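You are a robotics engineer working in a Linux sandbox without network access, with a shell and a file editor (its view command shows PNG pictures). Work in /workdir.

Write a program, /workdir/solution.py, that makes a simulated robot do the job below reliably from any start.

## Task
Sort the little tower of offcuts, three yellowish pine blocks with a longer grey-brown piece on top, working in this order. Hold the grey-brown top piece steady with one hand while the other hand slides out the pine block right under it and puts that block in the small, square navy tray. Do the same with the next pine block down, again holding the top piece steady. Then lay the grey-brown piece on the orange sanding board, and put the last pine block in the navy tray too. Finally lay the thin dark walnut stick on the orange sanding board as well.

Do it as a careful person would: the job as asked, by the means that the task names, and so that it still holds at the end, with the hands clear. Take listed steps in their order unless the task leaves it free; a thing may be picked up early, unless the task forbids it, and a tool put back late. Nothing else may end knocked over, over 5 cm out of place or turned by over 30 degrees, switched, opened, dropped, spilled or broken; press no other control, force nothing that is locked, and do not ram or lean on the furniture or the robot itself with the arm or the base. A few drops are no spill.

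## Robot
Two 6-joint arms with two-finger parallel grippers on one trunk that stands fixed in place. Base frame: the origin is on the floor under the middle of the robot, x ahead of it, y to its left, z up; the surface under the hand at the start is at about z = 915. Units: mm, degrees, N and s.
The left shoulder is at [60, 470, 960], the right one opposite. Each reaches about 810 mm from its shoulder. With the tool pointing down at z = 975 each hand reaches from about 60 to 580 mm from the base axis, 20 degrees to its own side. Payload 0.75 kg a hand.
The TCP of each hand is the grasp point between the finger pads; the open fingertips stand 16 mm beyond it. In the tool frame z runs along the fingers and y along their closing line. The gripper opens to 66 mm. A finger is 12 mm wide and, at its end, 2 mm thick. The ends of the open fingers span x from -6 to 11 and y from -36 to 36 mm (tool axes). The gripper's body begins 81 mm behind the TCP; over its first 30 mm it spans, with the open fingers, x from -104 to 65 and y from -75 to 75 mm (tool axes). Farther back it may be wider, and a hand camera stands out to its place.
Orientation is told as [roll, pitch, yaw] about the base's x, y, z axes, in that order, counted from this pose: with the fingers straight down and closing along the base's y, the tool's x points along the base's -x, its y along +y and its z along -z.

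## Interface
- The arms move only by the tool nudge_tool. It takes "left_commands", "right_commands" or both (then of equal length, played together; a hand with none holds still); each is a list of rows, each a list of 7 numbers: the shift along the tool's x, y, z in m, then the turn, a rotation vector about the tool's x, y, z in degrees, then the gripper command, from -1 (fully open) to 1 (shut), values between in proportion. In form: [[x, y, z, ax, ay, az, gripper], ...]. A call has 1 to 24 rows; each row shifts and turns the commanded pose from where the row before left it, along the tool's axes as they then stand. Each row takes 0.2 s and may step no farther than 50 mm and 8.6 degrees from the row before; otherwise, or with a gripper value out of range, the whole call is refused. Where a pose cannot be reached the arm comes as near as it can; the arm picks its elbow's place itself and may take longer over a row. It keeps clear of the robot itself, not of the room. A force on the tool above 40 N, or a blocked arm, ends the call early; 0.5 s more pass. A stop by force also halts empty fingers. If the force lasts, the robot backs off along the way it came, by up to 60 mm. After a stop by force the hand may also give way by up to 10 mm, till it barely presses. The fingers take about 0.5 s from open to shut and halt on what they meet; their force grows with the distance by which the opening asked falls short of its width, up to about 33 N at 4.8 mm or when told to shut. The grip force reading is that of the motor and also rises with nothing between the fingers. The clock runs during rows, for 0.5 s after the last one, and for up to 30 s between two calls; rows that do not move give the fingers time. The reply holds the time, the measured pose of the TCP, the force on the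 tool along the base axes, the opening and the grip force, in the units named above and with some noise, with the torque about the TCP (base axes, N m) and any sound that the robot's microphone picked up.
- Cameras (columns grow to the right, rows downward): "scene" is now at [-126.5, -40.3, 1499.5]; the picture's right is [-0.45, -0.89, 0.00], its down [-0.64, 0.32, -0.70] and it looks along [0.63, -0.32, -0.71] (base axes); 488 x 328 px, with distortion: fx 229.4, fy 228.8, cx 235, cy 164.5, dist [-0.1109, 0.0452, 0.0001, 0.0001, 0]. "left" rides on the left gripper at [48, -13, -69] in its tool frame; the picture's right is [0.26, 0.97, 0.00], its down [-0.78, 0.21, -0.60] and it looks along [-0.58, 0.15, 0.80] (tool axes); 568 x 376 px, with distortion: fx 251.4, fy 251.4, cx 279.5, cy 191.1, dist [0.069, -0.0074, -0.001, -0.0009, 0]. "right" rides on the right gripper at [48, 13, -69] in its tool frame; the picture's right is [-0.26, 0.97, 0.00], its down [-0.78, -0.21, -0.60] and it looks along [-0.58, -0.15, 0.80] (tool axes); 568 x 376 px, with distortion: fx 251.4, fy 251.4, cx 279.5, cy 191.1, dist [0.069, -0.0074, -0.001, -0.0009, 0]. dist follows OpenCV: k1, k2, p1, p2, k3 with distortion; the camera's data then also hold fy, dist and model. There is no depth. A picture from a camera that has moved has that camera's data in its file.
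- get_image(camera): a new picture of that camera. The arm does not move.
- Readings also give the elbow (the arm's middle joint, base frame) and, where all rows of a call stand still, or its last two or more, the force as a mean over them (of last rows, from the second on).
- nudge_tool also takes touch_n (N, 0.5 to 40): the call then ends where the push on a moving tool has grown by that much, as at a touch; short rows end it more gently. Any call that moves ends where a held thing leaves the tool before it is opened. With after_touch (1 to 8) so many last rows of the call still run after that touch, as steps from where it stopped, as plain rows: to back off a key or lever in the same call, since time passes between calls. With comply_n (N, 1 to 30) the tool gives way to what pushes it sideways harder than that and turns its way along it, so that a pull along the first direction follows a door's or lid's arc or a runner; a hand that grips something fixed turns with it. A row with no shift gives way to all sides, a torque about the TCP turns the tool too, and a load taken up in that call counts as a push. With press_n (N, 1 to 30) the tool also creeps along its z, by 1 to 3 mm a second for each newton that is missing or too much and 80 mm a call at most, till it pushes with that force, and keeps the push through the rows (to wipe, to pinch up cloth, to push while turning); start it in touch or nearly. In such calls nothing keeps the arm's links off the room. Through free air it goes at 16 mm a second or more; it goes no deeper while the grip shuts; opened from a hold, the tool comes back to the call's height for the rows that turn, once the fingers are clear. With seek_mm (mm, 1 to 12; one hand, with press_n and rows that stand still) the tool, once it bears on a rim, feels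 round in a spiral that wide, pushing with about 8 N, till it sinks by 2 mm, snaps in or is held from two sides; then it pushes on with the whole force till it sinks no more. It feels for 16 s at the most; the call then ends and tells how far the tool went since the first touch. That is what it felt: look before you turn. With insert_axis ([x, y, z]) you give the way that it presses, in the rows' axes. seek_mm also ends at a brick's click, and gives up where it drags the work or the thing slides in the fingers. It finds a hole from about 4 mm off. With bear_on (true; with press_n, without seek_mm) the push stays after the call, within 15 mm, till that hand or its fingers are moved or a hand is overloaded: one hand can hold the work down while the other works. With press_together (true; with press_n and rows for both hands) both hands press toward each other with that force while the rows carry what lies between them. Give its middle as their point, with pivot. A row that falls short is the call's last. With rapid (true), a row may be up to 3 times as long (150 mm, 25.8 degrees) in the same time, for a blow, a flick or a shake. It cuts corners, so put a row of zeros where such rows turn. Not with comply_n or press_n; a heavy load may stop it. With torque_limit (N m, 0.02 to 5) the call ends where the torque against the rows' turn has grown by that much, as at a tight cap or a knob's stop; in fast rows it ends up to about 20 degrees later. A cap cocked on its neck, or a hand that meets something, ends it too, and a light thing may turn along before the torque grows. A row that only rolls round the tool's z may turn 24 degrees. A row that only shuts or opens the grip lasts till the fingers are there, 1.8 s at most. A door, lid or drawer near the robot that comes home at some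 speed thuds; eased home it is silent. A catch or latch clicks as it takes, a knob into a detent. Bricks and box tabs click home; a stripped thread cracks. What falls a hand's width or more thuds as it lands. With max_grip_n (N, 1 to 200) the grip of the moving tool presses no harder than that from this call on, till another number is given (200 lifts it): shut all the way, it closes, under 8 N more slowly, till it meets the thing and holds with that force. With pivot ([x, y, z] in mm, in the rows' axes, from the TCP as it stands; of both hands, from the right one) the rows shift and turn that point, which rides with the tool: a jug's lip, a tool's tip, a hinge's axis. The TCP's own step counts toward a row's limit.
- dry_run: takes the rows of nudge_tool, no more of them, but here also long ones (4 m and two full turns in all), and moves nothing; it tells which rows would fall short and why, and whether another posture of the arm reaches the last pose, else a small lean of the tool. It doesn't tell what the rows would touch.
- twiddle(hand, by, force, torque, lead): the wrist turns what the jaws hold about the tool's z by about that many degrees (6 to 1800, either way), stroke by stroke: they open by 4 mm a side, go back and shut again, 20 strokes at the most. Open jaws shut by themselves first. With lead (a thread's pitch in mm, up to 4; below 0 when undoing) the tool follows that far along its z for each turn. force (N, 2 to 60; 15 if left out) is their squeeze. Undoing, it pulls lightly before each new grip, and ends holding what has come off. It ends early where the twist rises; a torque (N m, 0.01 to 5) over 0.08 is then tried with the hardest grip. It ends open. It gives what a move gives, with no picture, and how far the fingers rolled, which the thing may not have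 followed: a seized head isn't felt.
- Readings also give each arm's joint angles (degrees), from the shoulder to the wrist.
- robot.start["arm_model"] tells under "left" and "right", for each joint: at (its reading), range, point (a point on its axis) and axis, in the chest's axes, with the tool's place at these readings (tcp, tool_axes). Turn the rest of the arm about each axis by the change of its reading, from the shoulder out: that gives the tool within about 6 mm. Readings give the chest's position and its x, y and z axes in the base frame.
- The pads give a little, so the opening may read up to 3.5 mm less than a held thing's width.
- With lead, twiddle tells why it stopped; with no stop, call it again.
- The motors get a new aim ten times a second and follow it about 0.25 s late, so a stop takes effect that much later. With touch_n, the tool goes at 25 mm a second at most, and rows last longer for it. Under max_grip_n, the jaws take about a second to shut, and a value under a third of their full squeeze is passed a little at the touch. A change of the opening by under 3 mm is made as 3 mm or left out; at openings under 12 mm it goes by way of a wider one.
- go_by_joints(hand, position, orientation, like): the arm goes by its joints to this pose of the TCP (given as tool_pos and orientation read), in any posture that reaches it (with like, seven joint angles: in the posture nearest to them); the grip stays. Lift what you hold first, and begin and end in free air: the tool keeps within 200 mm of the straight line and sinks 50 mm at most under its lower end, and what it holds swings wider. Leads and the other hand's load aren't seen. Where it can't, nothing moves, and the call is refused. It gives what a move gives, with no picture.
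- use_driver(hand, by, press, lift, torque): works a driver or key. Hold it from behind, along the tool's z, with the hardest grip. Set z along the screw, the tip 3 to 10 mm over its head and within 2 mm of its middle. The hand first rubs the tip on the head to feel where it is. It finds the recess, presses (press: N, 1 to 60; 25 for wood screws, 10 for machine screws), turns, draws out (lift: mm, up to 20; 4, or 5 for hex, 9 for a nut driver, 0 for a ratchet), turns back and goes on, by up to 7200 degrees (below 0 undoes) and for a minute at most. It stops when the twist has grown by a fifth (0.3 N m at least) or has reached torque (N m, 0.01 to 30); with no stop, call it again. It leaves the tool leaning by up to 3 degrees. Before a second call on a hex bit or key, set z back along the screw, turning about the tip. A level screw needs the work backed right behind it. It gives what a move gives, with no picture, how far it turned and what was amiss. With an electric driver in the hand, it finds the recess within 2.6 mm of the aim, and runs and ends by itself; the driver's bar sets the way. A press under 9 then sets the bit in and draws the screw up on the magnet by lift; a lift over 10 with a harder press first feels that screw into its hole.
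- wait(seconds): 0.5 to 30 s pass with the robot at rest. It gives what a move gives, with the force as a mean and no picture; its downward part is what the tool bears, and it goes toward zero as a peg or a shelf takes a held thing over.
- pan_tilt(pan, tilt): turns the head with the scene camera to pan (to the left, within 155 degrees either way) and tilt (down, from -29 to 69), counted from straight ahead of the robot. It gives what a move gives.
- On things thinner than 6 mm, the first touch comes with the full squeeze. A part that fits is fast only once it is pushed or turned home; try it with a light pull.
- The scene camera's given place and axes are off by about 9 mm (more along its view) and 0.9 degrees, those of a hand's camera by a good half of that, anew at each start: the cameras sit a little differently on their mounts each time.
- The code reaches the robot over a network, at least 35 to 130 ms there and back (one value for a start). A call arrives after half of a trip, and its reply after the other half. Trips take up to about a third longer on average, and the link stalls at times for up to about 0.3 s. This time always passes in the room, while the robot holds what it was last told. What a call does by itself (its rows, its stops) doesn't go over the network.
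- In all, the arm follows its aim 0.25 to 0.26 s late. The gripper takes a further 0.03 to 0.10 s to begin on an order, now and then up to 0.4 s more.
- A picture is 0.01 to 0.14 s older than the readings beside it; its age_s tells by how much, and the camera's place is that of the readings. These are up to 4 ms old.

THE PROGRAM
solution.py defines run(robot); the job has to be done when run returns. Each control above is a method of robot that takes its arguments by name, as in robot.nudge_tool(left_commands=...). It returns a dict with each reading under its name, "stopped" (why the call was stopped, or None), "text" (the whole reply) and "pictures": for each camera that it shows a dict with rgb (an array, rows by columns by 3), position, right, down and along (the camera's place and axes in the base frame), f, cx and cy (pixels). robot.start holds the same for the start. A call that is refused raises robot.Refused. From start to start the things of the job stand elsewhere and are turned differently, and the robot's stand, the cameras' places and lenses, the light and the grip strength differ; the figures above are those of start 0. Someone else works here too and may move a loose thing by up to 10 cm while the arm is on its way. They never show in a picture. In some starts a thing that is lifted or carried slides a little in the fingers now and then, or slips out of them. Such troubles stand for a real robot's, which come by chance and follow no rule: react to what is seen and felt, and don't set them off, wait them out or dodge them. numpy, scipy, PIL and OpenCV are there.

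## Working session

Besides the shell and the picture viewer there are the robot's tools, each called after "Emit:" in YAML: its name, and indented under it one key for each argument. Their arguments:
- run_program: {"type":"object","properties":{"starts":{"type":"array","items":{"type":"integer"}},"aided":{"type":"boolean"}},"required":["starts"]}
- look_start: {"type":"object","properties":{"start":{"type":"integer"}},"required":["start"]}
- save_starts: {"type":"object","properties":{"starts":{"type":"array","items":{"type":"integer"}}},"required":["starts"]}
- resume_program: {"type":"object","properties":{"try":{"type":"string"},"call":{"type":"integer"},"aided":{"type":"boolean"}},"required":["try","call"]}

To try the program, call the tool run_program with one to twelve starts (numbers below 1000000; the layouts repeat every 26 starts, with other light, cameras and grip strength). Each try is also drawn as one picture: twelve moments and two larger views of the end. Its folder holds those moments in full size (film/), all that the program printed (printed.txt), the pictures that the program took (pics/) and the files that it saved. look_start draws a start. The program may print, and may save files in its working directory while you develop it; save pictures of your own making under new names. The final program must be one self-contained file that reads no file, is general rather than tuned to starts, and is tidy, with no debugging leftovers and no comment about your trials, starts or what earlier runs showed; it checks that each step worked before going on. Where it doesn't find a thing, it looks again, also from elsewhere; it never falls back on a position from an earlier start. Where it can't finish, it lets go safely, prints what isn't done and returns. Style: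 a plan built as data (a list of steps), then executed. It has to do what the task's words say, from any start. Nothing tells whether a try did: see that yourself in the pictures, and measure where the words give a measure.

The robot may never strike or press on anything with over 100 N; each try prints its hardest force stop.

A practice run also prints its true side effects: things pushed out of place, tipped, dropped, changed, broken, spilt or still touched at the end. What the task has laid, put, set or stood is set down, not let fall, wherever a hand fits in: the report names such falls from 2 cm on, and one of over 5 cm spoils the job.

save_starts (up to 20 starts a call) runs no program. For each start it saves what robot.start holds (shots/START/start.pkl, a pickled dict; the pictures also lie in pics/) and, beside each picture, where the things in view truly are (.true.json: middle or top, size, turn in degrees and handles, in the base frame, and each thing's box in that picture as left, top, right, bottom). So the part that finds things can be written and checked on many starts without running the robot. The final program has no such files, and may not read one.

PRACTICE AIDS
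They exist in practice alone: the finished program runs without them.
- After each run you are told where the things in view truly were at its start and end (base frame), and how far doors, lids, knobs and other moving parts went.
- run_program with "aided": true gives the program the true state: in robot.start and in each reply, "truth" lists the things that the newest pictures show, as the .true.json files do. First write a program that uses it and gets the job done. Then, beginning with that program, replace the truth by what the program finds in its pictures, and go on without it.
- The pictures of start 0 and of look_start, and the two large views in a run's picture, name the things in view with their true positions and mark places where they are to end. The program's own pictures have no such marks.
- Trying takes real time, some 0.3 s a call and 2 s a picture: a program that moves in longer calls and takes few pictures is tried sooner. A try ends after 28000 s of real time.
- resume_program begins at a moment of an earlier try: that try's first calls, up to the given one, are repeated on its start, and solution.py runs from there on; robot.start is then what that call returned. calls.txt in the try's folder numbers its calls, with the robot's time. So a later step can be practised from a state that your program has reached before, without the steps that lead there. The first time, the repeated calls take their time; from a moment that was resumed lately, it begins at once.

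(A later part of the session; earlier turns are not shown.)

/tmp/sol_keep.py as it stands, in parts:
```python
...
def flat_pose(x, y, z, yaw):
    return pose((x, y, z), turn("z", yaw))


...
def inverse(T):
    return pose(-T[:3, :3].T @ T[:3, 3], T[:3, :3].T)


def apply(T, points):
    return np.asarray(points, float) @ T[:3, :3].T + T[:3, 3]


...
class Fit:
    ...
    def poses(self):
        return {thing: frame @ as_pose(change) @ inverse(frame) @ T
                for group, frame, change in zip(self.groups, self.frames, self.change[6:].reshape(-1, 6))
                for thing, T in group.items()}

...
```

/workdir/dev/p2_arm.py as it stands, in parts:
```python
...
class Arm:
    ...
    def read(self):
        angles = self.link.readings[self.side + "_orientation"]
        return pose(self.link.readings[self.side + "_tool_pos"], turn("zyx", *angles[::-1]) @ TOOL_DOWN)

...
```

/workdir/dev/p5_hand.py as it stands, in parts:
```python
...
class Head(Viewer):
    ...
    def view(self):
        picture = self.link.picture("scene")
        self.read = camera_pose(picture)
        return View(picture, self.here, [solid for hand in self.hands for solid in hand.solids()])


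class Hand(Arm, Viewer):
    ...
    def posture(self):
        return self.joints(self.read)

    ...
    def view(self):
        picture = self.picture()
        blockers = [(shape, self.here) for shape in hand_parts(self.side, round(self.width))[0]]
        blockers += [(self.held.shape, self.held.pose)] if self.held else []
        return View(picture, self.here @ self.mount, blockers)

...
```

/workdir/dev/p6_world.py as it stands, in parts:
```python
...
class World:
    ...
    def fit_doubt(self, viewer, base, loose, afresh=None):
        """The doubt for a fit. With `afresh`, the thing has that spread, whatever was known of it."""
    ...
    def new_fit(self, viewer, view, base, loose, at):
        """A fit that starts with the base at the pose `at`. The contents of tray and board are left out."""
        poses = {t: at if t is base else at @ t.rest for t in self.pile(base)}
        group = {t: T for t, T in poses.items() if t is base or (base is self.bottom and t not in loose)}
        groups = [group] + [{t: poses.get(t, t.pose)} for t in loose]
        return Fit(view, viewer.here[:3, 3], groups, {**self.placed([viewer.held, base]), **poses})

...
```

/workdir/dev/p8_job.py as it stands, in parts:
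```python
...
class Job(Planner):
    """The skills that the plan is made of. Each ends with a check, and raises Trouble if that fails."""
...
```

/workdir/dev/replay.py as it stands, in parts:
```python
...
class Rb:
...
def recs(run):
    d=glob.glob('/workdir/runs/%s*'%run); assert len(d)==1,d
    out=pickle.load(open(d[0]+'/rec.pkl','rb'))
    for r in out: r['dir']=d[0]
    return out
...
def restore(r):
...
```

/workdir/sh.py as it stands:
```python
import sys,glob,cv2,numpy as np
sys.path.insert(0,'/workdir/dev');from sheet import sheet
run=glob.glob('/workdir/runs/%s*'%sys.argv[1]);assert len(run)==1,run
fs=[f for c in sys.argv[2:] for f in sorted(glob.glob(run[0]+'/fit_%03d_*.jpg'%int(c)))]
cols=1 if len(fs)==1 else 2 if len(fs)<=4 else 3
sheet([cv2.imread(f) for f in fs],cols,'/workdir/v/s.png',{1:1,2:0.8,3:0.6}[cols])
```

Emit:
run_program:
  starts: [3,5,9,10,11,12,13,14,15,17]
  aided: true

```text
start 3: the program ran to its end; ended at 523 s after 324 calls; force stops 0; side effects: none; picture: runs/014_start3/film.png
truly, at the start (base frame, mm): grey offcut middle [420.0, 0.0, 966.0], turned -90.0 degrees; pine offcut middle [420.0, 0.0, 951.0], turned -90.0 degrees; pine offcut middle [420.0, 0.0, 934.0], turned -90.0 degrees; orange sanding board middle [651.0, -159.0, 924.0], turned 38.0 degrees; pine offcut middle [420.0, 0.0, 921.0], turned -90.0 degrees; short walnut trim middle [459.0, -321.0, 920.0], turned -44.0 degrees; drill chuck middle [472.0, 592.0, 1100.0], turned to 0.0 degrees (shut 0.0, open 360.0); router switch middle [347.0, 732.0, 1023.0], slid to 0.0 (shut 0.0, open 12.0); trim router middle [400.0, 726.0, 1071.0], turned -78.0 degrees; thin side template middle [460.0, 342.0, 919.0], turned -94.0 degrees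; cordless drill middle [551.0, 634.0, 1048.0], turned 28.0 degrees; pack two release button middle [513.0, 614.0, 948.0], slid to -0.0 (shut 0.0, open 4.0); battery pack middle [400.0, 726.0, 940.0], turned -78.0 degrees; battery pack middle [560.0, 639.0, 940.0], turned 28.0 degrees; brad nailer middle [709.0, 540.0, 1072.0], turned 115.0 degrees; nailer trigger middle [710.0, 538.0, 1081.0], slid to -0.0 (shut 0.0, open 7.0)
truly, at the end (base frame, mm): grey offcut middle [653.0, -159.0, 939.0], turned 177.0 degrees; pine offcut middle [671.0, 80.0, 944.0], turned -38.0 degrees; orange sanding board middle [651.0, -159.0, 924.0], turned 38.0 degrees; pine offcut middle [666.0, 82.0, 958.0], turned -26.0 degrees; short walnut trim middle [459.0, -321.0, 920.0], turned -44.0 degrees; drill chuck middle [472.0, 592.0, 1100.0], turned to 0.0 degrees (shut 0.0, open 360.0); timber block middle [740.0, -450.0, 1065.0], turned -90.0 degrees; thin side template middle [460.0, 342.0, 919.0], turned -94.0 degrees; drill trigger middle [533.0, 624.0, 1055.0], slid to -0.0 (shut 0.0, open 8.0); pack two release button middle [513.0, 614.0, 948.0], slid to -0.0 (shut 0.0, open 4.0); cordless drill middle [551.0, 634.0, 1048.0], turned 28.0 degrees
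truly, parts that move: drill chuck turns from 0 (shut) to 360 (open) degrees: 0 at the start, 0 to 0 on the way, 0 at the end; router switch slides from 0 (shut) to 12 (open) mm: 0 at the start, 0 to 0 on the way, 0 at the end; pack two release button slides from 0 (shut) to 4 (open) mm: -0 at the start, -0 to -0 on the way, -0 at the end; nailer trigger slides from 0 (shut) to 7 (open) mm: -0 at the start, -0 to -0 on the way, -0 at the end; drill trigger slides from 0 (shut) to 8 (open) mm: -0 at the start, -0 to -0 on the way, -0 at the end; nailer safety nose slides from 0 (shut) to 6 (open) mm: -0 at the start, -0 to -0 on the way, -0 at the end; pack three release button slides from 0 (shut) to 4 (open) mm: -0 at the start, -0 to -0 on the way, -0 at the end
Stopped, because the right arm was stopped (right hand out of reach, approached as far as the arm can). Not done: lay the walnut stick on the board; take the right hand away

start 5: the program ran to its end; ended at 539 s after 386 calls; force stops 0; side effects: none; picture: runs/014_start5/film.png
truly, at the start (base frame, mm): grey offcut middle [420.0, 0.0, 966.0], turned -90.0 degrees; pine offcut middle [420.0, 0.0, 951.0], turned -90.0 degrees; small navy tray top [664.0, 67.0, 918.0], turned -153.0 degrees; pine offcut middle [420.0, 0.0, 934.0], turned -90.0 degrees; orange sanding board middle [582.0, -161.0, 924.0], turned 15.0 degrees; pine offcut middle [420.0, 0.0, 921.0], turned -90.0 degrees; short walnut trim middle [425.0, -346.0, 920.0], turned 166.0 degrees; drill chuck middle [472.0, 592.0, 1100.0], turned to 0.0 degrees (shut 0.0, open 360.0); router bit middle [399.0, 732.0, 1152.0], turned to 0.0 degrees (shut 0.0, open 360.0); router switch middle [347.0, 732.0, 1023.0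], slid to 0.0 (shut 0.0, open 12.0); trim router middle [400.0, 726.0, 1071.0], turned -78.0 degrees; thin side template middle [460.0, 342.0, 919.0], turned -94.0 degrees; cordless drill middle [551.0, 634.0, 1048.0], turned 28.0 degrees; pack two release button middle [513.0, 614.0, 948.0], slid to -0.0 (shut 0.0, open 4.0); battery pack middle [400.0, 726.0, 940.0], turned -78.0 degrees; battery pack middle [560.0, 639.0, 940.0], turned 28.0 degrees
truly, at the end (base frame, mm): grey offcut middle [570.0, -158.0, 939.0], turned -105.0 degrees; pine offcut middle [665.0, 65.0, 928.0], turned -21.0 degrees; pine offcut middle [660.0, 63.0, 944.0], turned -27.0 degrees; orange sanding board middle [582.0, -161.0, 924.0], turned 15.0 degrees; pine offcut middle [654.0, 67.0, 958.0], turned -34.0 degrees; short walnut trim middle [425.0, -346.0, 920.0], turned 166.0 degrees; drill chuck middle [472.0, 592.0, 1100.0], turned to 0.0 degrees (shut 0.0, open 360.0); thin side template middle [460.0, 342.0, 919.0], turned -94.0 degrees; timber block middle [740.0, -450.0, 1065.0], turned -90.0 degrees; trim router middle [400.0, 726.0, 1071.0], turned -78.0 degrees; drill trigger middle [533.0, 624.0, 1055.0], slid to -0.0 (shut 0.0, open 8.0); pack two release button middle [513.0, 614.0, 948.0], slid to -0.0 (shut 0.0, open 4.0); cordless drill middle [551.0, 634.0, 1048.0], turned 28.0 degrees; battery pack middle [400.0, 726.0, 940.0], turned -78.0 degrees
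truly, parts that move: drill chuck turns from 0 (shut) to 360 (open) degrees: 0 at the start, 0 to 0 on the way, 0 at the end; router bit turns from 0 (shut) to 360 (open) degrees: 0 at the start, 0 to 0 on the way, 0 at the end; router switch slides from 0 (shut) to 12 (open) mm: 0 at the start, 0 to 0 on the way, 0 at the end; pack two release button slides from 0 (shut) to 4 (open) mm: -0 at the start, -0 to -0 on the way, -0 at the end; drill trigger slides from 0 (shut) to 8 (open) mm: -0 at the start, -0 to -0 on the way, -0 at the end; pack three release button slides from 0 (shut) to 4 (open) mm: -0 at the start, -0 to -0 on the way, -0 at the end; nailer safety nose slides from 0 (shut) to 6 (open) mm: -0 at the start, -0 to -0 on the way, -0 at the end; nailer trigger slides from 0 (shut) to 7 (open) mm: -0 at the start, -0 to -0 on the way, -0 at the end
Stopped, because the walnut stick has moved. Not done: lay the walnut stick on the board; take the right hand away

start 9: the program ran to its end; ended at 175 s after 125 calls; force stops 0; side effects: offcut dark is still touched; pine offcut is still touched; picture: runs/014_start9/film.png
truly, at the start (base frame, mm): grey offcut middle [370.0, -50.0, 966.0], turned -90.0 degrees; pine offcut middle [370.0, -50.0, 951.0], turned -90.0 degrees; small navy tray top [549.0, -43.0, 918.0], turned 175.0 degrees; pine offcut middle [370.0, -50.0, 934.0], turned -90.0 degrees; orange sanding board middle [603.0, -256.0, 924.0], turned 146.0 degrees; pine offcut middle [370.0, -50.0, 921.0], turned -90.0 degrees; short walnut trim middle [392.0, -277.0, 920.0], turned -103.0 degrees; drill chuck middle [422.0, 542.0, 1100.0], turned to 0.0 degrees (shut 0.0, open 360.0); trim router middle [350.0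, 676.0, 1071.0], turned -78.0 degrees; router switch middle [297.0, 682.0, 1023.0], slid to 0.0 (shut 0.0, open 12.0); cordless drill middle [501.0, 584.0, 1048.0], turned 28.0 degrees; pack two release button middle [463.0, 564.0, 948.0], slid to -0.0 (shut 0.0, open 4.0); battery pack middle [350.0, 676.0, 940.0], turned -78.0 degrees; thin side template middle [410.0, 292.0, 919.0], turned -94.0 degrees; battery pack middle [510.0, 589.0, 940.0], turned 28.0 degrees; brad nailer middle [659.0, 490.0, 1072.0], turned 115.0 degrees
truly, at the end (base frame, mm): grey offcut middle [370.0, -58.0, 973.0], turned -89.0 degrees; pine offcut middle [530.0, 79.0, 1023.0], turned -41.0 degrees; small navy tray top [549.0, -43.0, 918.0], turned 175.0 degrees; pine offcut middle [370.0, -50.0, 934.0], turned -90.0 degrees; orange sanding board middle [603.0, -256.0, 924.0], turned 146.0 degrees; pine offcut middle [370.0, -50.0, 921.0], turned -90.0 degrees; short walnut trim middle [392.0, -277.0, 920.0], turned -103.0 degrees; small navy tray middle [549.0, -43.0, 942.0], turned 175.0 degrees; thin side template middle [410.0, 292.0, 919.0], turned -94.0 degrees; nailer safety nose middle [700.0, 402.0, 1136.0], slid to -0.0 (shut 0.0, open 6.0); blue parts tray middle [870.0, -150.0, 954.0], turned -90.0 degrees; nailer trigger middle [660.0, 488.0, 1081.0], slid to -0.0 (shut 0.0, open 7.0); brad nailer middle [659.0, 490.0, 1072.0], turned 115.0 degrees
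truly, parts that move: drill chuck turns from 0 (shut) to 360 (open) degrees: 0 at the start, 0 to 0 on the way, 0 at the end; router switch slides from 0 (shut) to 12 (open) mm: 0 at the start, 0 to 0 on the way, 0 at the end; pack two release button slides from 0 (shut) to 4 (open) mm: -0 at the start, -0 to -0 on the way, -0 at the end; drill trigger slides from 0 (shut) to 8 (open) mm: -0 at the start, -0 to -0 on the way, -0 at the end; nailer safety nose slides from 0 (shut) to 6 (open) mm: -0 at the start, -0 to -0 on the way, -0 at the end; nailer trigger slides from 0 (shut) to 7 (open) mm: -0 at the start, -0 to -0 on the way, -0 at the end; pack three release button slides from 0 (shut) to 4 (open) mm: -0 at the start, -0 to -0 on the way, -0 at the end
Stopped, because the top pine block does not fit on the navy tray as it is held. Not done: put the top pine block in the tray; keep hold of the grey-brown piece; slide out the middle pine block; put the middle pine block in the tray; take the left hand aside; lay the grey-brown piece on the board; take the right hand aside; put the bottom pine block in the tray; take the left hand away; lay the walnut stick on the board; take the right hand away

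start 10: the program ran to its end; ended at 529 s after 386 calls; force stops 0; side effects: none; picture: runs/014_start10/film.png
truly, at the start (base frame, mm): grey offcut middle [370.0, -50.0, 966.0], turned -90.0 degrees; pine offcut middle [370.0, -50.0, 951.0], turned -90.0 degrees; small navy tray top [519.0, 25.0, 918.0], turned 102.0 degrees; pine offcut middle [370.0, -50.0, 934.0], turned -90.0 degrees; orange sanding board middle [509.0, -239.0, 924.0], turned -127.0 degrees; pine offcut middle [370.0, -50.0, 921.0], turned -90.0 degrees; short walnut trim middle [293.0, -373.0, 920.0], turned 152.0 degrees; drill chuck middle [422.0, 542.0, 1100.0], turned to 0.0 degrees (shut 0.0, open 360.0); trim router middle [350.0, 676.0, 1071.0], turned -78.0 degrees; router switch middle [297.0, 682.0, 1023.0], slid to 0.0 (shut 0.0, open 12.0); cordless drill middle [501.0, 584.0, 1048.0], turned 28.0 degrees; pack two release button middle [463.0, 564.0, 948.0], slid to -0.0 (shut 0.0, open 4.0); battery pack middle [350.0, 676.0, 940.0], turned -78.0 degrees; thin side template middle [410.0, 292.0, 919.0], turned -94.0 degrees; battery pack middle [510.0, 589.0, 940.0], turned 28.0 degrees; brad nailer middle [659.0, 490.0, 1072.0], turned 115.0 degrees
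truly, at the end (base frame, mm): grey offcut middle [534.0, -220.0, 939.0], turned 147.0 degrees; pine offcut middle [522.0, 22.0, 928.0], turned -80.0 degrees; small navy tray top [519.0, 25.0, 918.0], turned 102.0 degrees; pine offcut middle [523.0, 21.0, 944.0], turned -61.0 degrees; orange sanding board middle [509.0, -239.0, 924.0], turned -127.0 degrees; pine offcut middle [523.0, 21.0, 958.0], turned -43.0 degrees; short walnut trim middle [495.0, -277.0, 938.0], turned 147.0 degrees; thin side template middle [410.0, 292.0, 919.0], turned -94.0 degrees; cordless drill middle [501.0, 584.0, 1048.0], turned 28.0 degrees; pack two release button middle [463.0, 564.0, 948.0], slid to -0.0 (shut 0.0, open 4.0); battery pack middle [510.0, 589.0, 940.0], turned 28.0 degrees
truly, parts that move: drill chuck turns from 0 (shut) to 360 (open) degrees: 0 at the start, 0 to 0 on the way, 0 at the end; router switch slides from 0 (shut) to 12 (open) mm: 0 at the start, 0 to 0 on the way, 0 at the end; pack two release button slides from 0 (shut) to 4 (open) mm: -0 at the start, -0 to -0 on the way, -0 at the end; nailer safety nose slides from 0 (shut) to 6 (open) mm: -0 at the start, -0 to -0 on the way, -0 at the end; pack three release button slides from 0 (shut) to 4 (open) mm: -0 at the start, -0 to -0 on the way, -0 at the end; drill trigger slides from 0 (shut) to 8 (open) mm: -0 at the start, -0 to -0 on the way, -0 at the end; nailer trigger slides from 0 (shut) to 7 (open) mm: -0 at the start, -0 to -0 on the way, -0 at the end
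The job is done.

start 11: the program ran to its end; ended at 505 s after 334 calls; force stops 0; side effects: none; picture: runs/014_start11/film.png
truly, at the start (base frame, mm): grey offcut middle [370.0, -50.0, 966.0], turned -90.0 degrees; pine offcut middle [370.0, -50.0, 951.0], turned -90.0 degrees; small navy tray top [532.0, 20.0, 918.0], turned -102.0 degrees; pine offcut middle [370.0, -50.0, 934.0], turned -90.0 degrees; orange sanding board middle [601.0, -202.0, 924.0], turned -72.0 degrees; pine offcut middle [370.0, -50.0, 921.0], turned -90.0 degrees; short walnut trim middle [374.0, -148.0, 920.0], turned -173.0 degrees; drill chuck middle [422.0, 542.0, 1100.0], turned to 0.0 degrees (shut 0.0, open 360.0); router bit middle [349.0, 682.0, 1152.0], turned to 0.0 degrees (shut 0.0, open 360.0); trim router middle [350.0, 676.0, 1071.0], turned -78.0 degrees; router switch middle [297.0, 682.0, 1023.0], slid to 0.0 (shut 0.0, open 12.0); cordless drill middle [501.0, 584.0, 1048.0], turned 28.0 degrees; pack two release button middle [463.0, 564.0, 948.0], slid to -0.0 (shut 0.0, open 4.0); battery pack middle [350.0, 676.0, 940.0], turned -78.0 degrees; thin side template middle [410.0, 292.0, 919.0], turned -94.0 degrees; battery pack middle [510.0, 589.0, 940.0], turned 28.0 degrees
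truly, at the end (base frame, mm): grey offcut middle [587.0, -177.0, 939.0], turned -154.0 degrees; pine offcut middle [534.0, 17.0, 928.0], turned -14.0 degrees; pine offcut middle [532.0, 21.0, 944.0], turned -44.0 degrees; orange sanding board middle [601.0, -202.0, 924.0], turned -72.0 degrees; pine offcut middle [531.0, 21.0, 958.0], turned -43.0 degrees; short walnut trim middle [621.0, -237.0, 938.0], turned -153.0 degrees; drill chuck middle [422.0, 542.0, 1100.0], turned to 0.0 degrees (shut 0.0, open 360.0); drill trigger middle [483.0, 574.0, 1055.0], slid to -0.0 (shut 0.0, open 8.0); trim router middle [350.0, 676.0, 1071.0], turned -78.0 degrees; thin side template middle [410.0, 292.0, 919.0], turned -94.0 degrees; cordless drill middle [501.0, 584.0, 1048.0], turned 28.0 degrees; pack two release button middle [463.0, 564.0, 948.0], slid to -0.0 (shut 0.0, open 4.0); battery pack middle [350.0, 676.0, 940.0], turned -78.0 degrees; battery pack middle [510.0, 589.0, 940.0], turned 28.0 degrees; brad nailer middle [659.0, 490.0, 1072.0], turned 115.0 degrees
truly, parts that move: drill chuck turns from 0 (shut) to 360 (open) degrees: 0 at the start, 0 to 0 on the way, 0 at the end; router bit turns from 0 (shut) to 360 (open) degrees: 0 at the start, 0 to 0 on the way, 0 at the end; router switch slides from 0 (shut) to 12 (open) mm: 0 at the start, 0 to 0 on the way, 0 at the end; pack two release button slides from 0 (shut) to 4 (open) mm: -0 at the start, -0 to -0 on the way, -0 at the end; nailer safety nose slides from 0 (shut) to 6 (open) mm: -0 at the start, -0 to -0 on the way, -0 at the end; pack three release button slides from 0 (shut) to 4 (open) mm: -0 at the start, -0 to -0 on the way, -0 at the end; nailer trigger slides from 0 (shut) to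 7 (open) mm: -0 at the start, -0 to -0 on the way, -0 at the end; drill trigger slides from 0 (shut) to 8 (open) mm: -0 at the start, -0 to -0 on the way, -0 at the end
The job is done.

start 12: the program ran to its end; ended at 563 s after 391 calls; force stops 0; side effects: none; picture: runs/014_start12/film.png
truly, at the start (base frame, mm): grey offcut middle [370.0, 0.0, 966.0], turned -90.0 degrees; pine offcut middle [370.0, 0.0, 951.0], turned -90.0 degrees; small navy tray top [536.0, -12.0, 918.0], turned 74.0 degrees; pine offcut middle [370.0, 0.0, 934.0], turned -90.0 degrees; orange sanding board middle [586.0, -224.0, 924.0], turned -8.0 degrees; pine offcut middle [370.0, 0.0, 921.0], turned -90.0 degrees; short walnut trim middle [399.0, -329.0, 920.0], turned -168.0 degrees; drill chuck middle [422.0, 592.0, 1100.0], turned to 0.0 degrees (shut 0.0, open 360.0); cordless drill middle [501.0, 634.0, 1048.0], turned 28.0 degrees; trim router middle [350.0, 726.0, 1071.0], turned -78.0 degrees; thin side template middle [410.0, 342.0, 919.0], turned -94.0 degrees; router switch middle [297.0, 732.0, 1023.0], slid to 0.0 (shut 0.0, open 12.0); pack two release button middle [463.0, 614.0, 948.0], slid to -0.0 (shut 0.0, open 4.0); battery pack middle [350.0, 726.0, 940.0], turned -78.0 degrees; battery pack middle [510.0, 639.0, 940.0], turned 28.0 degrees; brad nailer middle [659.0, 540.0, 1072.0], turned 115.0 degrees
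truly, at the end (base frame, mm): grey offcut middle [561.0, -204.0, 939.0], turned -109.0 degrees; pine offcut middle [535.0, -8.0, 928.0], turned -64.0 degrees; small navy tray top [534.0, -11.0, 918.0], turned 74.0 degrees; pine offcut middle [534.0, -12.0, 944.0], turned -34.0 degrees; orange sanding board middle [586.0, -224.0, 924.0], turned -8.0 degrees; pine offcut middle [534.0, -12.0, 958.0], turned -45.0 degrees; short walnut trim middle [616.0, -252.0, 938.0], turned -124.0 degrees; thin side template middle [410.0, 342.0, 919.0], turned -94.0 degrees; cordless drill middle [501.0, 634.0, 1048.0], turned 28.0 degrees; pack two release button middle [463.0, 614.0, 948.0], slid to -0.0 (shut 0.0, open 4.0); battery pack middle [510.0, 639.0, 940.0], turned 28.0 degrees
truly, parts that move: drill chuck turns from 0 (shut) to 360 (open) degrees: 0 at the start, 0 to 0 on the way, 0 at the end; router switch slides from 0 (shut) to 12 (open) mm: 0 at the start, 0 to 0 on the way, 0 at the end; pack two release button slides from 0 (shut) to 4 (open) mm: -0 at the start, -0 to -0 on the way, -0 at the end; drill trigger slides from 0 (shut) to 8 (open) mm: -0 at the start, -0 to -0 on the way, -0 at the end; nailer safety nose slides from 0 (shut) to 6 (open) mm: -0 at the start, -0 to -0 on the way, -0 at the end; pack three release button slides from 0 (shut) to 4 (open) mm: -0 at the start, -0 to -0 on the way, -0 at the end; nailer trigger slides from 0 (shut) to 7 (open) mm: -0 at the start, -0 to -0 on the way, -0 at the end
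The job is done.

start 13: the program ran to its end; ended at 604 s after 458 calls; force stops 0; side effects: none; picture: runs/014_start13/film.png
truly, at the start (base frame, mm): grey offcut middle [370.0, 0.0, 966.0], turned -90.0 degrees; pine offcut middle [370.0, 0.0, 951.0], turned -90.0 degrees; small navy tray top [542.0, 53.0, 918.0], turned 167.0 degrees; pine offcut middle [370.0, 0.0, 934.0], turned -90.0 degrees; orange sanding board middle [617.0, -154.0, 924.0], turned 106.0 degrees; pine offcut middle [370.0, 0.0, 921.0], turned -90.0 degrees; short walnut trim middle [353.0, -126.0, 920.0], turned 82.0 degrees; small navy tray middle [542.0, 53.0, 942.0], turned 167.0 degrees; thin side template middle [410.0, 342.0, 919.0], turned -94.0 degrees
truly, at the end (base frame, mm): grey offcut middle [607.0, -130.0, 939.0], turned -151.0 degrees; pine offcut middle [543.0, 50.0, 928.0], turned -11.0 degrees; small navy tray top [542.0, 53.0, 918.0], turned 167.0 degrees; pine offcut middle [543.0, 51.0, 944.0], turned -29.0 degrees; orange sanding board middle [617.0, -154.0, 924.0], turned 107.0 degrees; pine offcut middle [543.0, 50.0, 958.0], turned -41.0 degrees; short walnut trim middle [641.0, -188.0, 938.0], turned 29.0 degrees; thin side template middle [410.0, 342.0, 919.0], turned -94.0 degrees; cordless drill middle [501.0, 634.0, 1048.0], turned 28.0 degrees; pack two release button middle [463.0, 614.0, 948.0], slid to -0.0 (shut 0.0, open 4.0); battery pack middle [510.0, 639.0, 940.0], turned 28.0 degrees
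truly, parts that move: drill chuck turns from 0 (shut) to 360 (open) degrees: 0 at the start, 0 to 0 on the way, 0 at the end; router bit turns from 0 (shut) to 360 (open) degrees: 0 at the start, 0 to 0 on the way, 0 at the end; drill trigger slides from 0 (shut) to 8 (open) mm: -0 at the start, -0 to -0 on the way, -0 at the end; router switch slides from 0 (shut) to 12 (open) mm: 0 at the start, 0 to 0 on the way, 0 at the end; pack two release button slides from 0 (shut) to 4 (open) mm: -0 at the start, -0 to -0 on the way, -0 at the end; nailer safety nose slides from 0 (shut) to 6 (open) mm: -0 at the start, -0 to -0 on the way, -0 at the end; pack three release button slides from 0 (shut) to 4 (open) mm: -0 at the start, -0 to -0 on the way, -0 at the end; nailer trigger slides from 0 (shut) to 7 (open) mm: -0 at the start, -0 to -0 on the way, -0 at the end
The job is done.

start 14: the program ran to its end; ended at 575 s after 424 calls; force stops 0; side effects: none; picture: runs/014_start14/film.png
truly, at the start (base frame, mm): grey offcut middle [370.0, -50.0, 966.0], turned -90.0 degrees; pine offcut middle [370.0, -50.0, 951.0], turned -90.0 degrees; pine offcut middle [370.0, -50.0, 934.0], turned -90.0 degrees; orange sanding board middle [514.0, -188.0, 924.0], turned 5.0 degrees; pine offcut middle [370.0, -50.0, 921.0], turned -90.0 degrees; short walnut trim middle [317.0, -309.0, 920.0], turned -165.0 degrees; drill chuck middle [422.0, 542.0, 1100.0], turned to 0.0 degrees (shut 0.0, open 360.0); trim router middle [350.0, 676.0, 1071.0], turned -78.0 degrees; router switch middle [297.0, 682.0, 1023.0], slid to 0.0 (shut 0.0, open 12.0); cordless drill middle [501.0, 584.0, 1048.0], turned 28.0 degrees; pack two release button middle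 [463.0, 564.0, 948.0], slid to -0.0 (shut 0.0, open 4.0); battery pack middle [350.0, 676.0, 940.0], turned -78.0 degrees; thin side template middle [410.0, 292.0, 919.0], turned -94.0 degrees; battery pack middle [510.0, 589.0, 940.0], turned 28.0 degrees; brad nailer middle [659.0, 489.0, 1072.0], turned 115.0 degrees; nailer trigger middle [660.0, 488.0, 1081.0], slid to -0.0 (shut 0.0, open 7.0)
truly, at the end (base frame, mm): grey offcut middle [487.0, -190.0, 939.0], turned -89.0 degrees; pine offcut middle [546.0, 19.0, 928.0], turned -79.0 degrees; pine offcut middle [549.0, 22.0, 944.0], turned -49.0 degrees; orange sanding board middle [514.0, -188.0, 924.0], turned 5.0 degrees; pine offcut middle [549.0, 22.0, 958.0], turned -24.0 degrees; short walnut trim middle [553.0, -214.0, 938.0], turned -104.0 degrees; drill trigger middle [483.0, 574.0, 1055.0], slid to -0.0 (shut 0.0, open 8.0); thin side template middle [410.0, 292.0, 919.0], turned -94.0 degrees; cordless drill middle [501.0, 584.0, 1048.0], turned 28.0 degrees; pack two release button middle [463.0, 564.0, 948.0], slid to -0.0 (shut 0.0, open 4.0); battery pack middle [510.0, 589.0, 940.0], turned 28.0 degrees; brad nailer middle [659.0, 489.0, 1072.0], turned 115.0 degrees; nailer trigger middle [660.0, 488.0, 1081.0], slid to -0.0 (shut 0.0, open 7.0)
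truly, parts that move: drill chuck turns from 0 (shut) to 360 (open) degrees: 0 at the start, 0 to 0 on the way, 0 at the end; router switch slides from 0 (shut) to 12 (open) mm: 0 at the start, 0 to 0 on the way, 0 at the end; pack two release button slides from 0 (shut) to 4 (open) mm: -0 at the start, -0 to -0 on the way, -0 at the end; nailer trigger slides from 0 (shut) to 7 (open) mm: -0 at the start, -0 to -0 on the way, -0 at the end; drill trigger slides from 0 (shut) to 8 (open) mm: -0 at the start, -0 to -0 on the way, -0 at the end; nailer safety nose slides from 0 (shut) to 6 (open) mm: -0 at the start, -0 to -0 on the way, -0 at the end; pack three release button slides from 0 (shut) to 4 (open) mm: -0 at the start, -0 to -0 on the way, -0 at the end
The job is done.

start 15: the program ran to its end; ended at 203 s after 142 calls; force stops 0; side effects: offcut dark is still touched; pine offcut is still touched; picture: runs/014_start15/film.png
truly, at the start (base frame, mm): grey offcut middle [370.0, -50.0, 966.0], turned -90.0 degrees; pine offcut middle [370.0, -50.0, 951.0], turned -90.0 degrees; small navy tray top [538.0, 28.0, 918.0], turned 90.0 degrees; pine offcut middle [370.0, -50.0, 934.0], turned -90.0 degrees; orange sanding board middle [553.0, -282.0, 924.0], turned 39.0 degrees; pine offcut middle [370.0, -50.0, 921.0], turned -90.0 degrees; short walnut trim middle [385.0, -341.0, 920.0], turned 106.0 degrees; drill chuck middle [422.0, 542.0, 1100.0], turned to 0.0 degrees (shut 0.0, open 360.0); trim router middle [350.0, 676.0, 1071.0], turned -78.0 degrees; router switch middle [297.0, 682.0, 1023.0], slid to 0.0 (shut 0.0, open 12.0); cordless drill middle [501.0, 584.0, 1048.0], turned 28.0 degrees; pack two release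 button middle [463.0, 564.0, 948.0], slid to -0.0 (shut 0.0, open 4.0); battery pack middle [350.0, 676.0, 940.0], turned -78.0 degrees; thin side template middle [410.0, 292.0, 919.0], turned -94.0 degrees; battery pack middle [510.0, 589.0, 940.0], turned 28.0 degrees; brad nailer middle [659.0, 489.0, 1072.0], turned 115.0 degrees
truly, at the end (base frame, mm): grey offcut middle [371.0, -56.0, 974.0], turned -90.0 degrees; pine offcut middle [547.0, 17.0, 984.0], turned -2.0 degrees; small navy tray top [538.0, 28.0, 918.0], turned 90.0 degrees; pine offcut middle [370.0, -50.0, 934.0], turned -90.0 degrees; orange sanding board middle [553.0, -282.0, 924.0], turned 39.0 degrees; pine offcut middle [370.0, -50.0, 921.0], turned -90.0 degrees; short walnut trim middle [385.0, -341.0, 920.0], turned 106.0 degrees; small navy tray middle [538.0, 28.0, 942.0], turned 90.0 degrees; thin side template middle [410.0, 292.0, 919.0], turned -94.0 degrees; blue parts tray middle [870.0, -150.0, 954.0], turned -90.0 degrees; nailer safety nose middle [700.0, 402.0, 1136.0], slid to -0.0 (shut 0.0, open 6.0)
truly, parts that move: drill chuck turns from 0 (shut) to 360 (open) degrees: 0 at the start, 0 to 0 on the way, 0 at the end; router switch slides from 0 (shut) to 12 (open) mm: 0 at the start, 0 to 0 on the way, 0 at the end; pack two release button slides from 0 (shut) to 4 (open) mm: -0 at the start, -0 to -0 on the way, -0 at the end; nailer safety nose slides from 0 (shut) to 6 (open) mm: -0 at the start, -0 to -0 on the way, -0 at the end; pack three release button slides from 0 (shut) to 4 (open) mm: -0 at the start, -0 to -0 on the way, -0 at the end; drill trigger slides from 0 (shut) to 8 (open) mm: -0 at the start, -0 to -0 on the way, -0 at the end
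Stopped, because the navy tray has moved. Not done: put the top pine block in the tray; keep hold of the grey-brown piece; slide out the middle pine block; put the middle pine block in the tray; take the left hand aside; lay the grey-brown piece on the board; take the right hand aside; put the bottom pine block in the tray; take the left hand away; lay the walnut stick on the board; take the right hand away

start 17: the program ran to its end; ended at 514 s after 362 calls; force stops 0; side effects: none; picture: runs/014_start17/film.png
truly, at the start (base frame, mm): grey offcut middle [420.0, 100.0, 966.0], turned -90.0 degrees; pine offcut middle [420.0, 100.0, 951.0], turned -90.0 degrees; pine offcut middle [420.0, 100.0, 934.0], turned -90.0 degrees; orange sanding board middle [655.0, -100.0, 924.0], turned 74.0 degrees; pine offcut middle [420.0, 100.0, 921.0], turned -90.0 degrees; short walnut trim middle [426.0, -15.0, 920.0], turned 20.0 degrees; small navy tray middle [599.0, 170.0, 942.0], turned 90.0 degrees; thin side template middle [460.0, 442.0, 919.0], turned -94.0 degrees
truly, at the end (base frame, mm): grey offcut middle [638.0, -91.0, 939.0], turned -164.0 degrees; pine offcut middle [601.0, 167.0, 928.0], turned -89.0 degrees; pine offcut middle [601.0, 166.0, 944.0], turned -30.0 degrees; orange sanding board middle [655.0, -100.0, 924.0], turned 74.0 degrees; pine offcut middle [600.0, 166.0, 958.0], turned -29.0 degrees; short walnut trim middle [686.0, -135.0, 938.0], turned 15.0 degrees; thin side template middle [460.0, 442.0, 919.0], turned -94.0 degrees
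truly, parts that move: drill chuck turns from 0 (shut) to 360 (open) degrees: 0 at the start, 0 to 0 on the way, 0 at the end; nailer safety nose slides from 0 (shut) to 6 (open) mm: -0 at the start, -0 to -0 on the way, -0 at the end; pack three release button slides from 0 (shut) to 4 (open) mm: -0 at the start, -0 to -0 on the way, -0 at the end; nailer trigger slides from 0 (shut) to 7 (open) mm: -0 at the start, -0 to -0 on the way, -0 at the end; drill trigger slides from 0 (shut) to 8 (open) mm: -0 at the start, -0 to -0 on the way, -0 at the end; pack two release button slides from 0 (shut) to 4 (open) mm: -0 at the start, -0 to -0 on the way, -0 at the end
The job is done.
```

```bash
cd /workdir; for s in 3 5 9 15; do echo == $s; grep -v "end_grip" runs/014_start$s/log.txt | tail -n 9 | cut -c1-200; done; tail -n 2 runs/014_start3/moves.txt; grep -c wait runs/014*/calls.txt; grep "spot worth" runs/014_start{3,5,9,15}/log.txt | cut -c6-120
```

```text
== 3
[305 469s] == park left
[308 476s] == put right walnut stick sanding board
[308 476s] == pick right walnut stick sanding board
[309 478s]   choose_grip right walnut stick sanding board    open 66 [ 461.5 -323.   934.9] h-43.9 d55.0 r0.0
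[320 499s]  look r walnut stick  n1 q0.96 s0 wal0.96/79 corr 0.3 0.1 | err wal[ 3.4 -2.2  0. ] y0.1
[320 499s]   choose_grip right walnut stick sanding board    open 66 [ 464.1 -324.9  934.9] h136.1 d55.0 r0.0
[324 523s] STOP nudge_tool right hand out of reach, approached as far as the arm can | 
[324 523s] TROUBLE in close_in right walnut stick    : the right arm was stopped (right hand out of reach, approached as far as the arm can)
[324 523s] END pics 64
== 5
[374 512s] == put right walnut stick sanding board
[374 512s] == pick right walnut stick sanding board
[375 514s]   choose_grip right walnut stick sanding board    open 66 [ 427.2 -342.8  934.2] h-14.3 d45.0 r0.0
[379 526s]  look r walnut stick  n1 q0.95 s2 wal0.95/81 corr 2.8 1.2 | err wal[ 9.3 -0.1  0. ] y-0.5
[379 526s]   choose_grip right walnut stick sanding board    open 66 [ 429.1 -344.8  934.2] h-14.5 d45.0 r0.0
[383 536s]  look r walnut stick  n1 q0.77 s1 wal0.77/108 corr 0.9 0.2 | err wal[9.3 0.4 0. ] y-0.3
[386 539s]  look r walnut stick  n6 q0.72 s1 wal0.72/94 corr 1.3 0.1 | err wal[27.5 -6.  -0. ] y-0.3
[386 539s] TROUBLE in close_in right walnut stick    : the walnut stick has moved
[386 539s] END pics 102
== 9
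[118 164s]   close_in left top pine block    off [-0.9 -0.8  0.2] [ 0.2 -0.4  0.2]
[119 166s]   clasp left top pine block w 29.0 hand [367.3  46.3 936.3] h-89.3 d50.2 r0.4
[121 169s] == lay left navy tray
[121 169s]   spot worth -1.9 [548.5 -41.4 939.3] h-40.3 d50.2 r0.0 drop 0
[125 175s]    held top pine block ['0.89'] moved [-0.8  0.  -0.8] [-0.1 -2.2  0.1] w 29.0
[125 175s]  look l navy tray  n2 q0.89 s0 nav0.89/121 corr 0.3 0.2 | err nav[-1.3  2.3  0.5] y0.3 top[-2.9  2.3 -0.6] y1.1
[125 175s]   spot worth -30.0 [553.3 -46.7 939.9] h-46.4 d52.4 r0.1 drop 0
[125 175s] TROUBLE in lay left navy tray : the top pine block does not fit on the navy tray as it is held
[125 175s] END pics 32
== 15
[134 187s] == lay left navy tray
[134 187s]   spot worth -0.2 [557.5  15.8 939.3] h-0.8 d45.0 r0.0 drop 0
[139 197s]    held top pine block ['0.85'] moved [0.3 0.  0.2] [ 0.1 -0.2  0.3] w 28.8
[139 197s]  look l navy tray  n2 q0.96 s1 nav0.96/66 corr 1.4 0.5 | err nav[ 12.1 -12.4   0.5] y-90.0 top[ 2.6 -0.1  2.6] y1.1
[139 197s]   spot worth -0.4 [557.2  15.4 939.1] h-1.1 d45.2 r-0.1 drop 0
[142 203s]    held top pine block ['0.82'] moved [-0.2 -0.   0.1] [ 0.   0.1 -0. ] w 28.8
[142 203s]  look l navy tray  n4 q1.00 s3 nav1.00/104 corr 3.9 0.5 | err nav[0.7 1.5 0.5] y0.5 top[ 1.3  1.9 -0.7] y0.6
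[142 203s] TROUBLE in lay left navy tray : the navy tray has moved
[142 203s] END pics 38
323 521.2 right nudge_tool 24 [ 453.4 -314.6  977.5] h-141.4 d54.7 r0.0 aim-read [ 21.4 -20.3  -3.4] w 66.0 F [-22.3, -11.3, -5.2]
324 523.2 right nudge_tool 24 [ 457.9 -320.7  974.3] h-154.5 d54.8 r-2.1 aim-read [ 17.  -14.3   0.2] w 66.0 F [-13.8, -5.5, -2.5]
runs/014_start10/calls.txt:56
runs/014_start11/calls.txt:27
runs/014_start12/calls.txt:56
runs/014_start13/calls.txt:93
runs/014_start14/calls.txt:73
runs/014_start15/calls.txt:20
runs/014_start17/calls.txt:35
runs/014_start3/calls.txt:24
runs/014_start5/calls.txt:65
runs/014_start9/calls.txt:16
014_start3/log.txt:[123 178s]   spot worth -1.1 [673.   86.6 937.5] h-25.6 d44.8 r0.0 drop 0
014_start3/log.txt:[127 185s]   spot worth -0.9 [673.4  86.2 937. ] h-25.3 d44.7 r0.4 drop 0
014_start3/log.txt:[219 321s]   spot worth -6.9 [672.1  94.1 956.5] h-31.4 d45.6 r0.0 drop 0
014_start3/log.txt:[223 327s]   spot worth -10.1 [668.6  86.2 956. ] h-37.2 d45.3 r0.8 drop 0
014_start3/log.txt:[246 366s]   spot worth 6.3 [ 619.9 -157.2  951.1] h-2.4 d43.9 r0.0 drop 0
014_start3/log.txt:[251 375s]   spot worth 6.4 [ 619.5 -158.3  950.9] h-2.6 d43.9 r-0.0 drop 0
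014_start3/log.txt:[286 438s]   spot worth -0.9 [663.6  88.  971.2] h-31.6 d44.6 r0.0 drop 0
014_start3/log.txt:[290 445s]   spot worth -0.8 [663.5  86.  971. ] h-25.3 d44.5 r-0.1 drop 0
014_start5/log.txt:[139 185s]   spot worth -2.5 [662.4  74.8 938.2] h-21.2 d44.7 r0.0 drop 5
014_start5/log.txt:[145 194s]   spot worth -1.1 [663.1  74.4 938.2] h-21.4 d44.7 r0.1 drop 0
014_start5/log.txt:[266 348s]   spot worth -2.9 [661.5  76.8 956.8] h-39.1 d45.0 r0.0 drop 0
014_start5/log.txt:[270 354s]   spot worth -1.4 [658.5  71.2 956. ] h-27.3 d45.2 r-0.3 drop 0
014_start5/log.txt:[292 391s]   spot worth 6.8 [ 568.8 -192.2  953. ] h75.0 d50.4 r0.0 drop 0
014_start5/log.txt:[303 403s]   spot worth 6.8 [ 564.9 -187.9  952.4] h75.5 d49.4 r-0.3 drop 0
014_start5/log.txt:[352 474s]   spot worth -0.4 [653.7  74.2 972.7] h-33.1 d44.8 r0.0 drop 0
014_start5/log.txt:[356 481s]   spot worth -1.2 [653.9  73.8 972.3] h-33.1 d45.0 r-0.2 drop 0
014_start9/log.txt:[121 169s]   spot worth -1.9 [548.5 -41.4 939.3] h-40.3 d50.2 r0.0 drop 0
014_start9/log.txt:[125 175s]   spot worth -30.0 [553.3 -46.7 939.9] h-46.4 d52.4 r0.1 drop 0
014_start15/log.txt:[134 187s]   spot worth -0.2 [557.5  15.8 939.3] h-0.8 d45.0 r0.0 drop 0
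014_start15/log.txt:[139 197s]   spot worth -0.4 [557.2  15.4 939.1] h-1.1 d45.2 r-0.1 drop 0
```

```bash
cd /workdir; cat > /tmp/a.py <<'E'
exec(open('/workdir/dev/replay.py').read())
for run in ('014_start13',):
  for r in recs(run)[::3]:
    j=Job(Rb()); j.link.readings=r['state']['readings']; h=getattr(j,r['side'])
    print(r['call'],r['side'],apply(inverse(h.read),r['pic']['position']),h.posture.round(0))
E
OMP_NUM_THREADS=1 python /tmp/a.py; awk '{print $1,$4}' runs/014_start13/calls.txt | sed -n 1,75p | tr '\n' ' '; grep navy runs/014_start15/log.txt | cut -c1-160; python sh.py 014_start15 $(grep "look l navy" runs/014_start15/log.txt | grep -o "^\[[0-9]*" | tr -d '['); cp v/s.png v/s1.png;  python sh.py 014_start5 379 383 386; python -c "
import cv2,numpy as np
a,b=cv2.imread('v/s1.png'),cv2.imread('v/s.png');cv2.imwrite('v/s.png',cv2.resize(np.hstack([a,b]),None,fx=.65,fy=.65,interpolation=cv2.INTER_AREA))"
```

```text
13 left [ 47.9 -12.7 -69.5] [-55.  -2. 104.   0.  43.   0.]
40 right [ 47.7  14.4 -69.6] [ 43.  15.  91.  40.  51. -64.]
69 left [ 47.9 -12.5 -69.4] [-31.   7. 113. -78.  52. 111.]
92 left [ 47.7 -13.6 -70.2] [-31.  12. 117. -87.  49. 124.]
112 left [ 48.3 -13.6 -70.1] [-34.   7. 110. -45.  46.  85.]
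135 left [ 47.6 -12.8 -69.8] [-42.  14. 101. -29.  46.  68.]
160 left [ 47.4 -12.2 -71.1] [-50.  34.  50.  20.  69. -38.]
185 left [ 47.9 -12.9 -69.5] [-37.  15. 111. -83.  43. 117.]
218 left [ 47.3 -13.2 -70.2] [-33.  13. 116. -83.  46. 120.]
250 left [ 48.2 -13.5 -70.1] [-36.   9. 110. -45.  44.  85.]
269 left [ 47.9 -13.  -69.3] [-42.  15. 100. -29.  45.  68.]
292 left [ 47.9 -12.8 -69.3] [-45.  29.  55.   9.  65. -14.]
335 right [ 49.1  12.9 -70.5] [32. 17. 86.  0. 35.  5.]
349 left [ 48.1 -12.7 -69.3] [-48.  25.  90. -40.  39.  70.]
363 left [ 48.  -12.7 -69.5] [-42.  31.  59.   2.  48.   1.]
401 right [ 47.8  14.2 -69.7] [ 35.   3. 116.  47.  42. -76.]
435 right [ 47.9  13.2 -70.9] [24. 33. 61.  6. 46. -5.]
1 get_image 2 go_by_joints 3 nudge_tool 4 nudge_tool 5 get_image 6 go_by_joints 7 nudge_tool 8 nudge_tool 9 pan_tilt 10 get_image 11 nudge_tool 12 nudge_tool 13 get_image 14 nudge_tool 15 nudge_tool 16 get_image 17 nudge_tool 18 nudge_tool 19 nudge_tool 20 nudge_tool 21 nudge_tool 22 get_image 23 wait 24 get_image 25 wait 26 get_image 27 wait 28 get_image 29 wait 30 nudge_tool 31 nudge_tool 32 nudge_tool 33 get_image 34 wait 35 get_image 36 wait 37 get_image 38 wait 39 get_image 40 wait 41 nudge_tool 42 nudge_tool 43 get_image 44 wait 45 get_image 46 wait 47 get_image 48 wait 49 get_image 50 wait 51 nudge_tool 52 nudge_tool 53 nudge_tool 54 nudge_tool 55 nudge_tool 56 get_image 57 wait 58 get_image 59 wait 60 get_image 61 wait 62 get_image 63 wait 64 nudge_tool 65 nudge_tool 66 nudge_tool 67 nudge_tool 68 nudge_tool 69 get_image 70 nudge_tool 71 nudge_tool 72 get_image 73 nudge_tool 74 nudge_tool 75 nudge_tool [19 31s]  look l navy tray  n7 q0.76 s6 nav0.76/134 corr 4.1 0.8 | err nav[15.4 -8.6  0.5] y-89.7
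[117 155s] == put left top pine block navy tray
[117 155s] == pick left top pine block navy tray
[118 156s]   choose_grip left top pine block navy tray    open 66 [374.4  46.9 935.2] h-89.0 d45.0 r0.0
[123 167s]   choose_grip left top pine block navy tray    open 66 [374.5  46.4 935.2] h-89.1 d45.0 r0.0
[134 187s] == lay left navy tray
[139 197s]  look l navy tray  n2 q0.96 s1 nav0.96/66 corr 1.4 0.5 | err nav[ 12.1 -12.4   0.5] y-90.0 top[ 2.6 -0.1  2.6] y1.1
[142 203s]  look l navy tray  n4 q1.00 s3 nav1.00/104 corr 3.9 0.5 | err nav[0.7 1.5 0.5] y0.5 top[ 1.3  1.9 -0.7] y0.6
[142 203s] TROUBLE in lay left navy tray : the navy tray has moved
```

View /workdir/v/s.png

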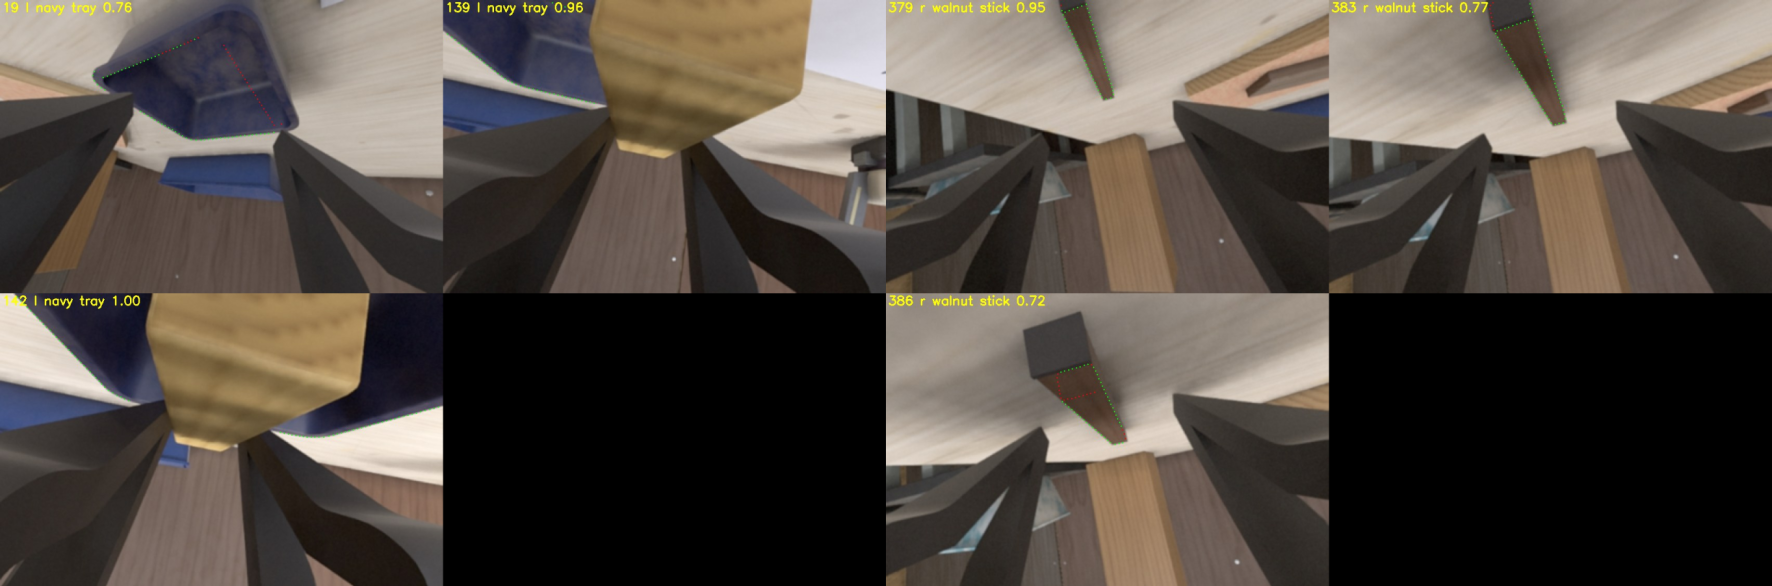

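```bash
cd /workdir; cat > /tmp/a.py <<'E'
exec(open('/workdir/dev/replay.py').read())
np.set_printoptions(precision=2)
dr=[]
for d in glob.glob('/workdir/runs/014_*'):
    L=[l.split() for l in open(d+'/calls.txt') if l[0].isdigit()]
    files=sorted((f for f in glob.glob(d+'/pics/*.json') if 'true' not in f and not os.path.basename(f).startswith('000')),key=lambda f:int(os.path.basename(f).split('_')[0]))
    idx=[i for i,l in enumerate(L) if l[3]=='get_image']
    if len(files)!=len(idx): print(d,len(files),len(idx)); continue
    for k in range(len(idx)-1):
        if L[idx[k]+1][3]=='wait' and L[idx[k]-1][3]!='wait' and idx[k+1]==idx[k]+2:
            a,b=(json.load(open(files[k+i]))['position'] for i in (0,1)); dr.append(np.linalg.norm(np.subtract(a,b)))
print(len(dr),np.sort(dr)[::-1][:12] if dr else '')
def tone(v):
    return v.tone
for run in ['012_start1','012_start2','012_start7','012_start8']+['014_start%d'%s for s in (3,5,9,10,11,12,13,14,15,17)]:
    R=recs(run+'' if run!='014_start1' else run) if run not in('012_start1',) else recs(run)
    r=[r for r in R if r['thing']=='navy tray'][0]; j,h,t,l=restore(r); v=j.view(h,t.place)
    tr=[x for x in r['truth'] if 'navy' in x['name'] and 'centre' in x][0]
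    d=j.fit_doubt(h,t,{},(10,10,5))
    fs=[j.new_fit(h,v,t,{},flat_pose(*t.place,tr['yaw']+y)).run(d) for y in (0,90)]
    print(run,' | '.join('q%.2f m%.2f s%.0f e%s'%(f.overall,f.merit,f.surprise,(f.poses[t][:2,3]-tr['centre'][:2]).round()) for f in fs))
E
sed -i "s#d=glob.glob('/workdir/runs/%s\*'%run); assert#d=glob.glob('/workdir/runs/%s'%run); assert#" dev/replay.py; sed -i "s#'/workdir/runs/%s\*'#'/workdir/runs/%s'#" sh.py; OMP_NUM_THREADS=1 python /tmp/a.py
```

```text
135 [1.44 1.01 0.91 0.85 0.71 0.55 0.52 0.5  0.47 0.45 0.42 0.42]
012_start1 q0.83 m0.67 s2 e[ 2. -4.] | q0.75 m0.63 s0 e[ 8. -0.]
012_start2 q0.88 m0.67 s1 e[ 3. -1.] | q0.86 m0.38 s2 e[-2.  2.]
012_start7 q0.82 m0.61 s1 e[ -2. -10.] | q0.78 m0.54 s0 e[ 5. -7.]
012_start8 q0.87 m0.54 s1 e[ 3. -4.] | q0.86 m0.54 s1 e[11. -4.]
014_start3 q0.91 m0.42 s1 e[ 2. -1.] | q0.74 m0.36 s3 e[18. -7.]
014_start5 q0.88 m0.59 s2 e[4. 3.] | q0.82 m0.44 s2 e[19. -1.]
014_start9 q0.86 m0.69 s2 e[-2. -3.] | q0.75 m0.58 s0 e[ 7. -3.]
014_start10 q0.85 m0.68 s2 e[10.  6.] | q0.77 m0.65 s5 e[20. -5.]
014_start11 q0.88 m0.66 s3 e[ 1. -5.] | q0.63 m0.41 s1 e[ 1. -1.]
014_start12 q0.92 m0.67 s1 e[-1. -0.] | q0.69 m0.40 s4 e[-5.  5.]
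014_start13 q0.89 m0.65 s2 e[2. 3.] | q0.84 m0.64 s4 e[19. -6.]
014_start14 q0.94 m0.74 s1 e[-1. -3.] | q0.89 m0.63 s1 e[-1. -8.]
014_start15 q0.87 m0.71 s3 e[5. 1.] | q0.78 m0.67 s3 e[ 14. -10.]
014_start17 q0.92 m0.79 s2 e[7. 7.] | q0.68 m0.47 s4 e[ 6. 11.]
```

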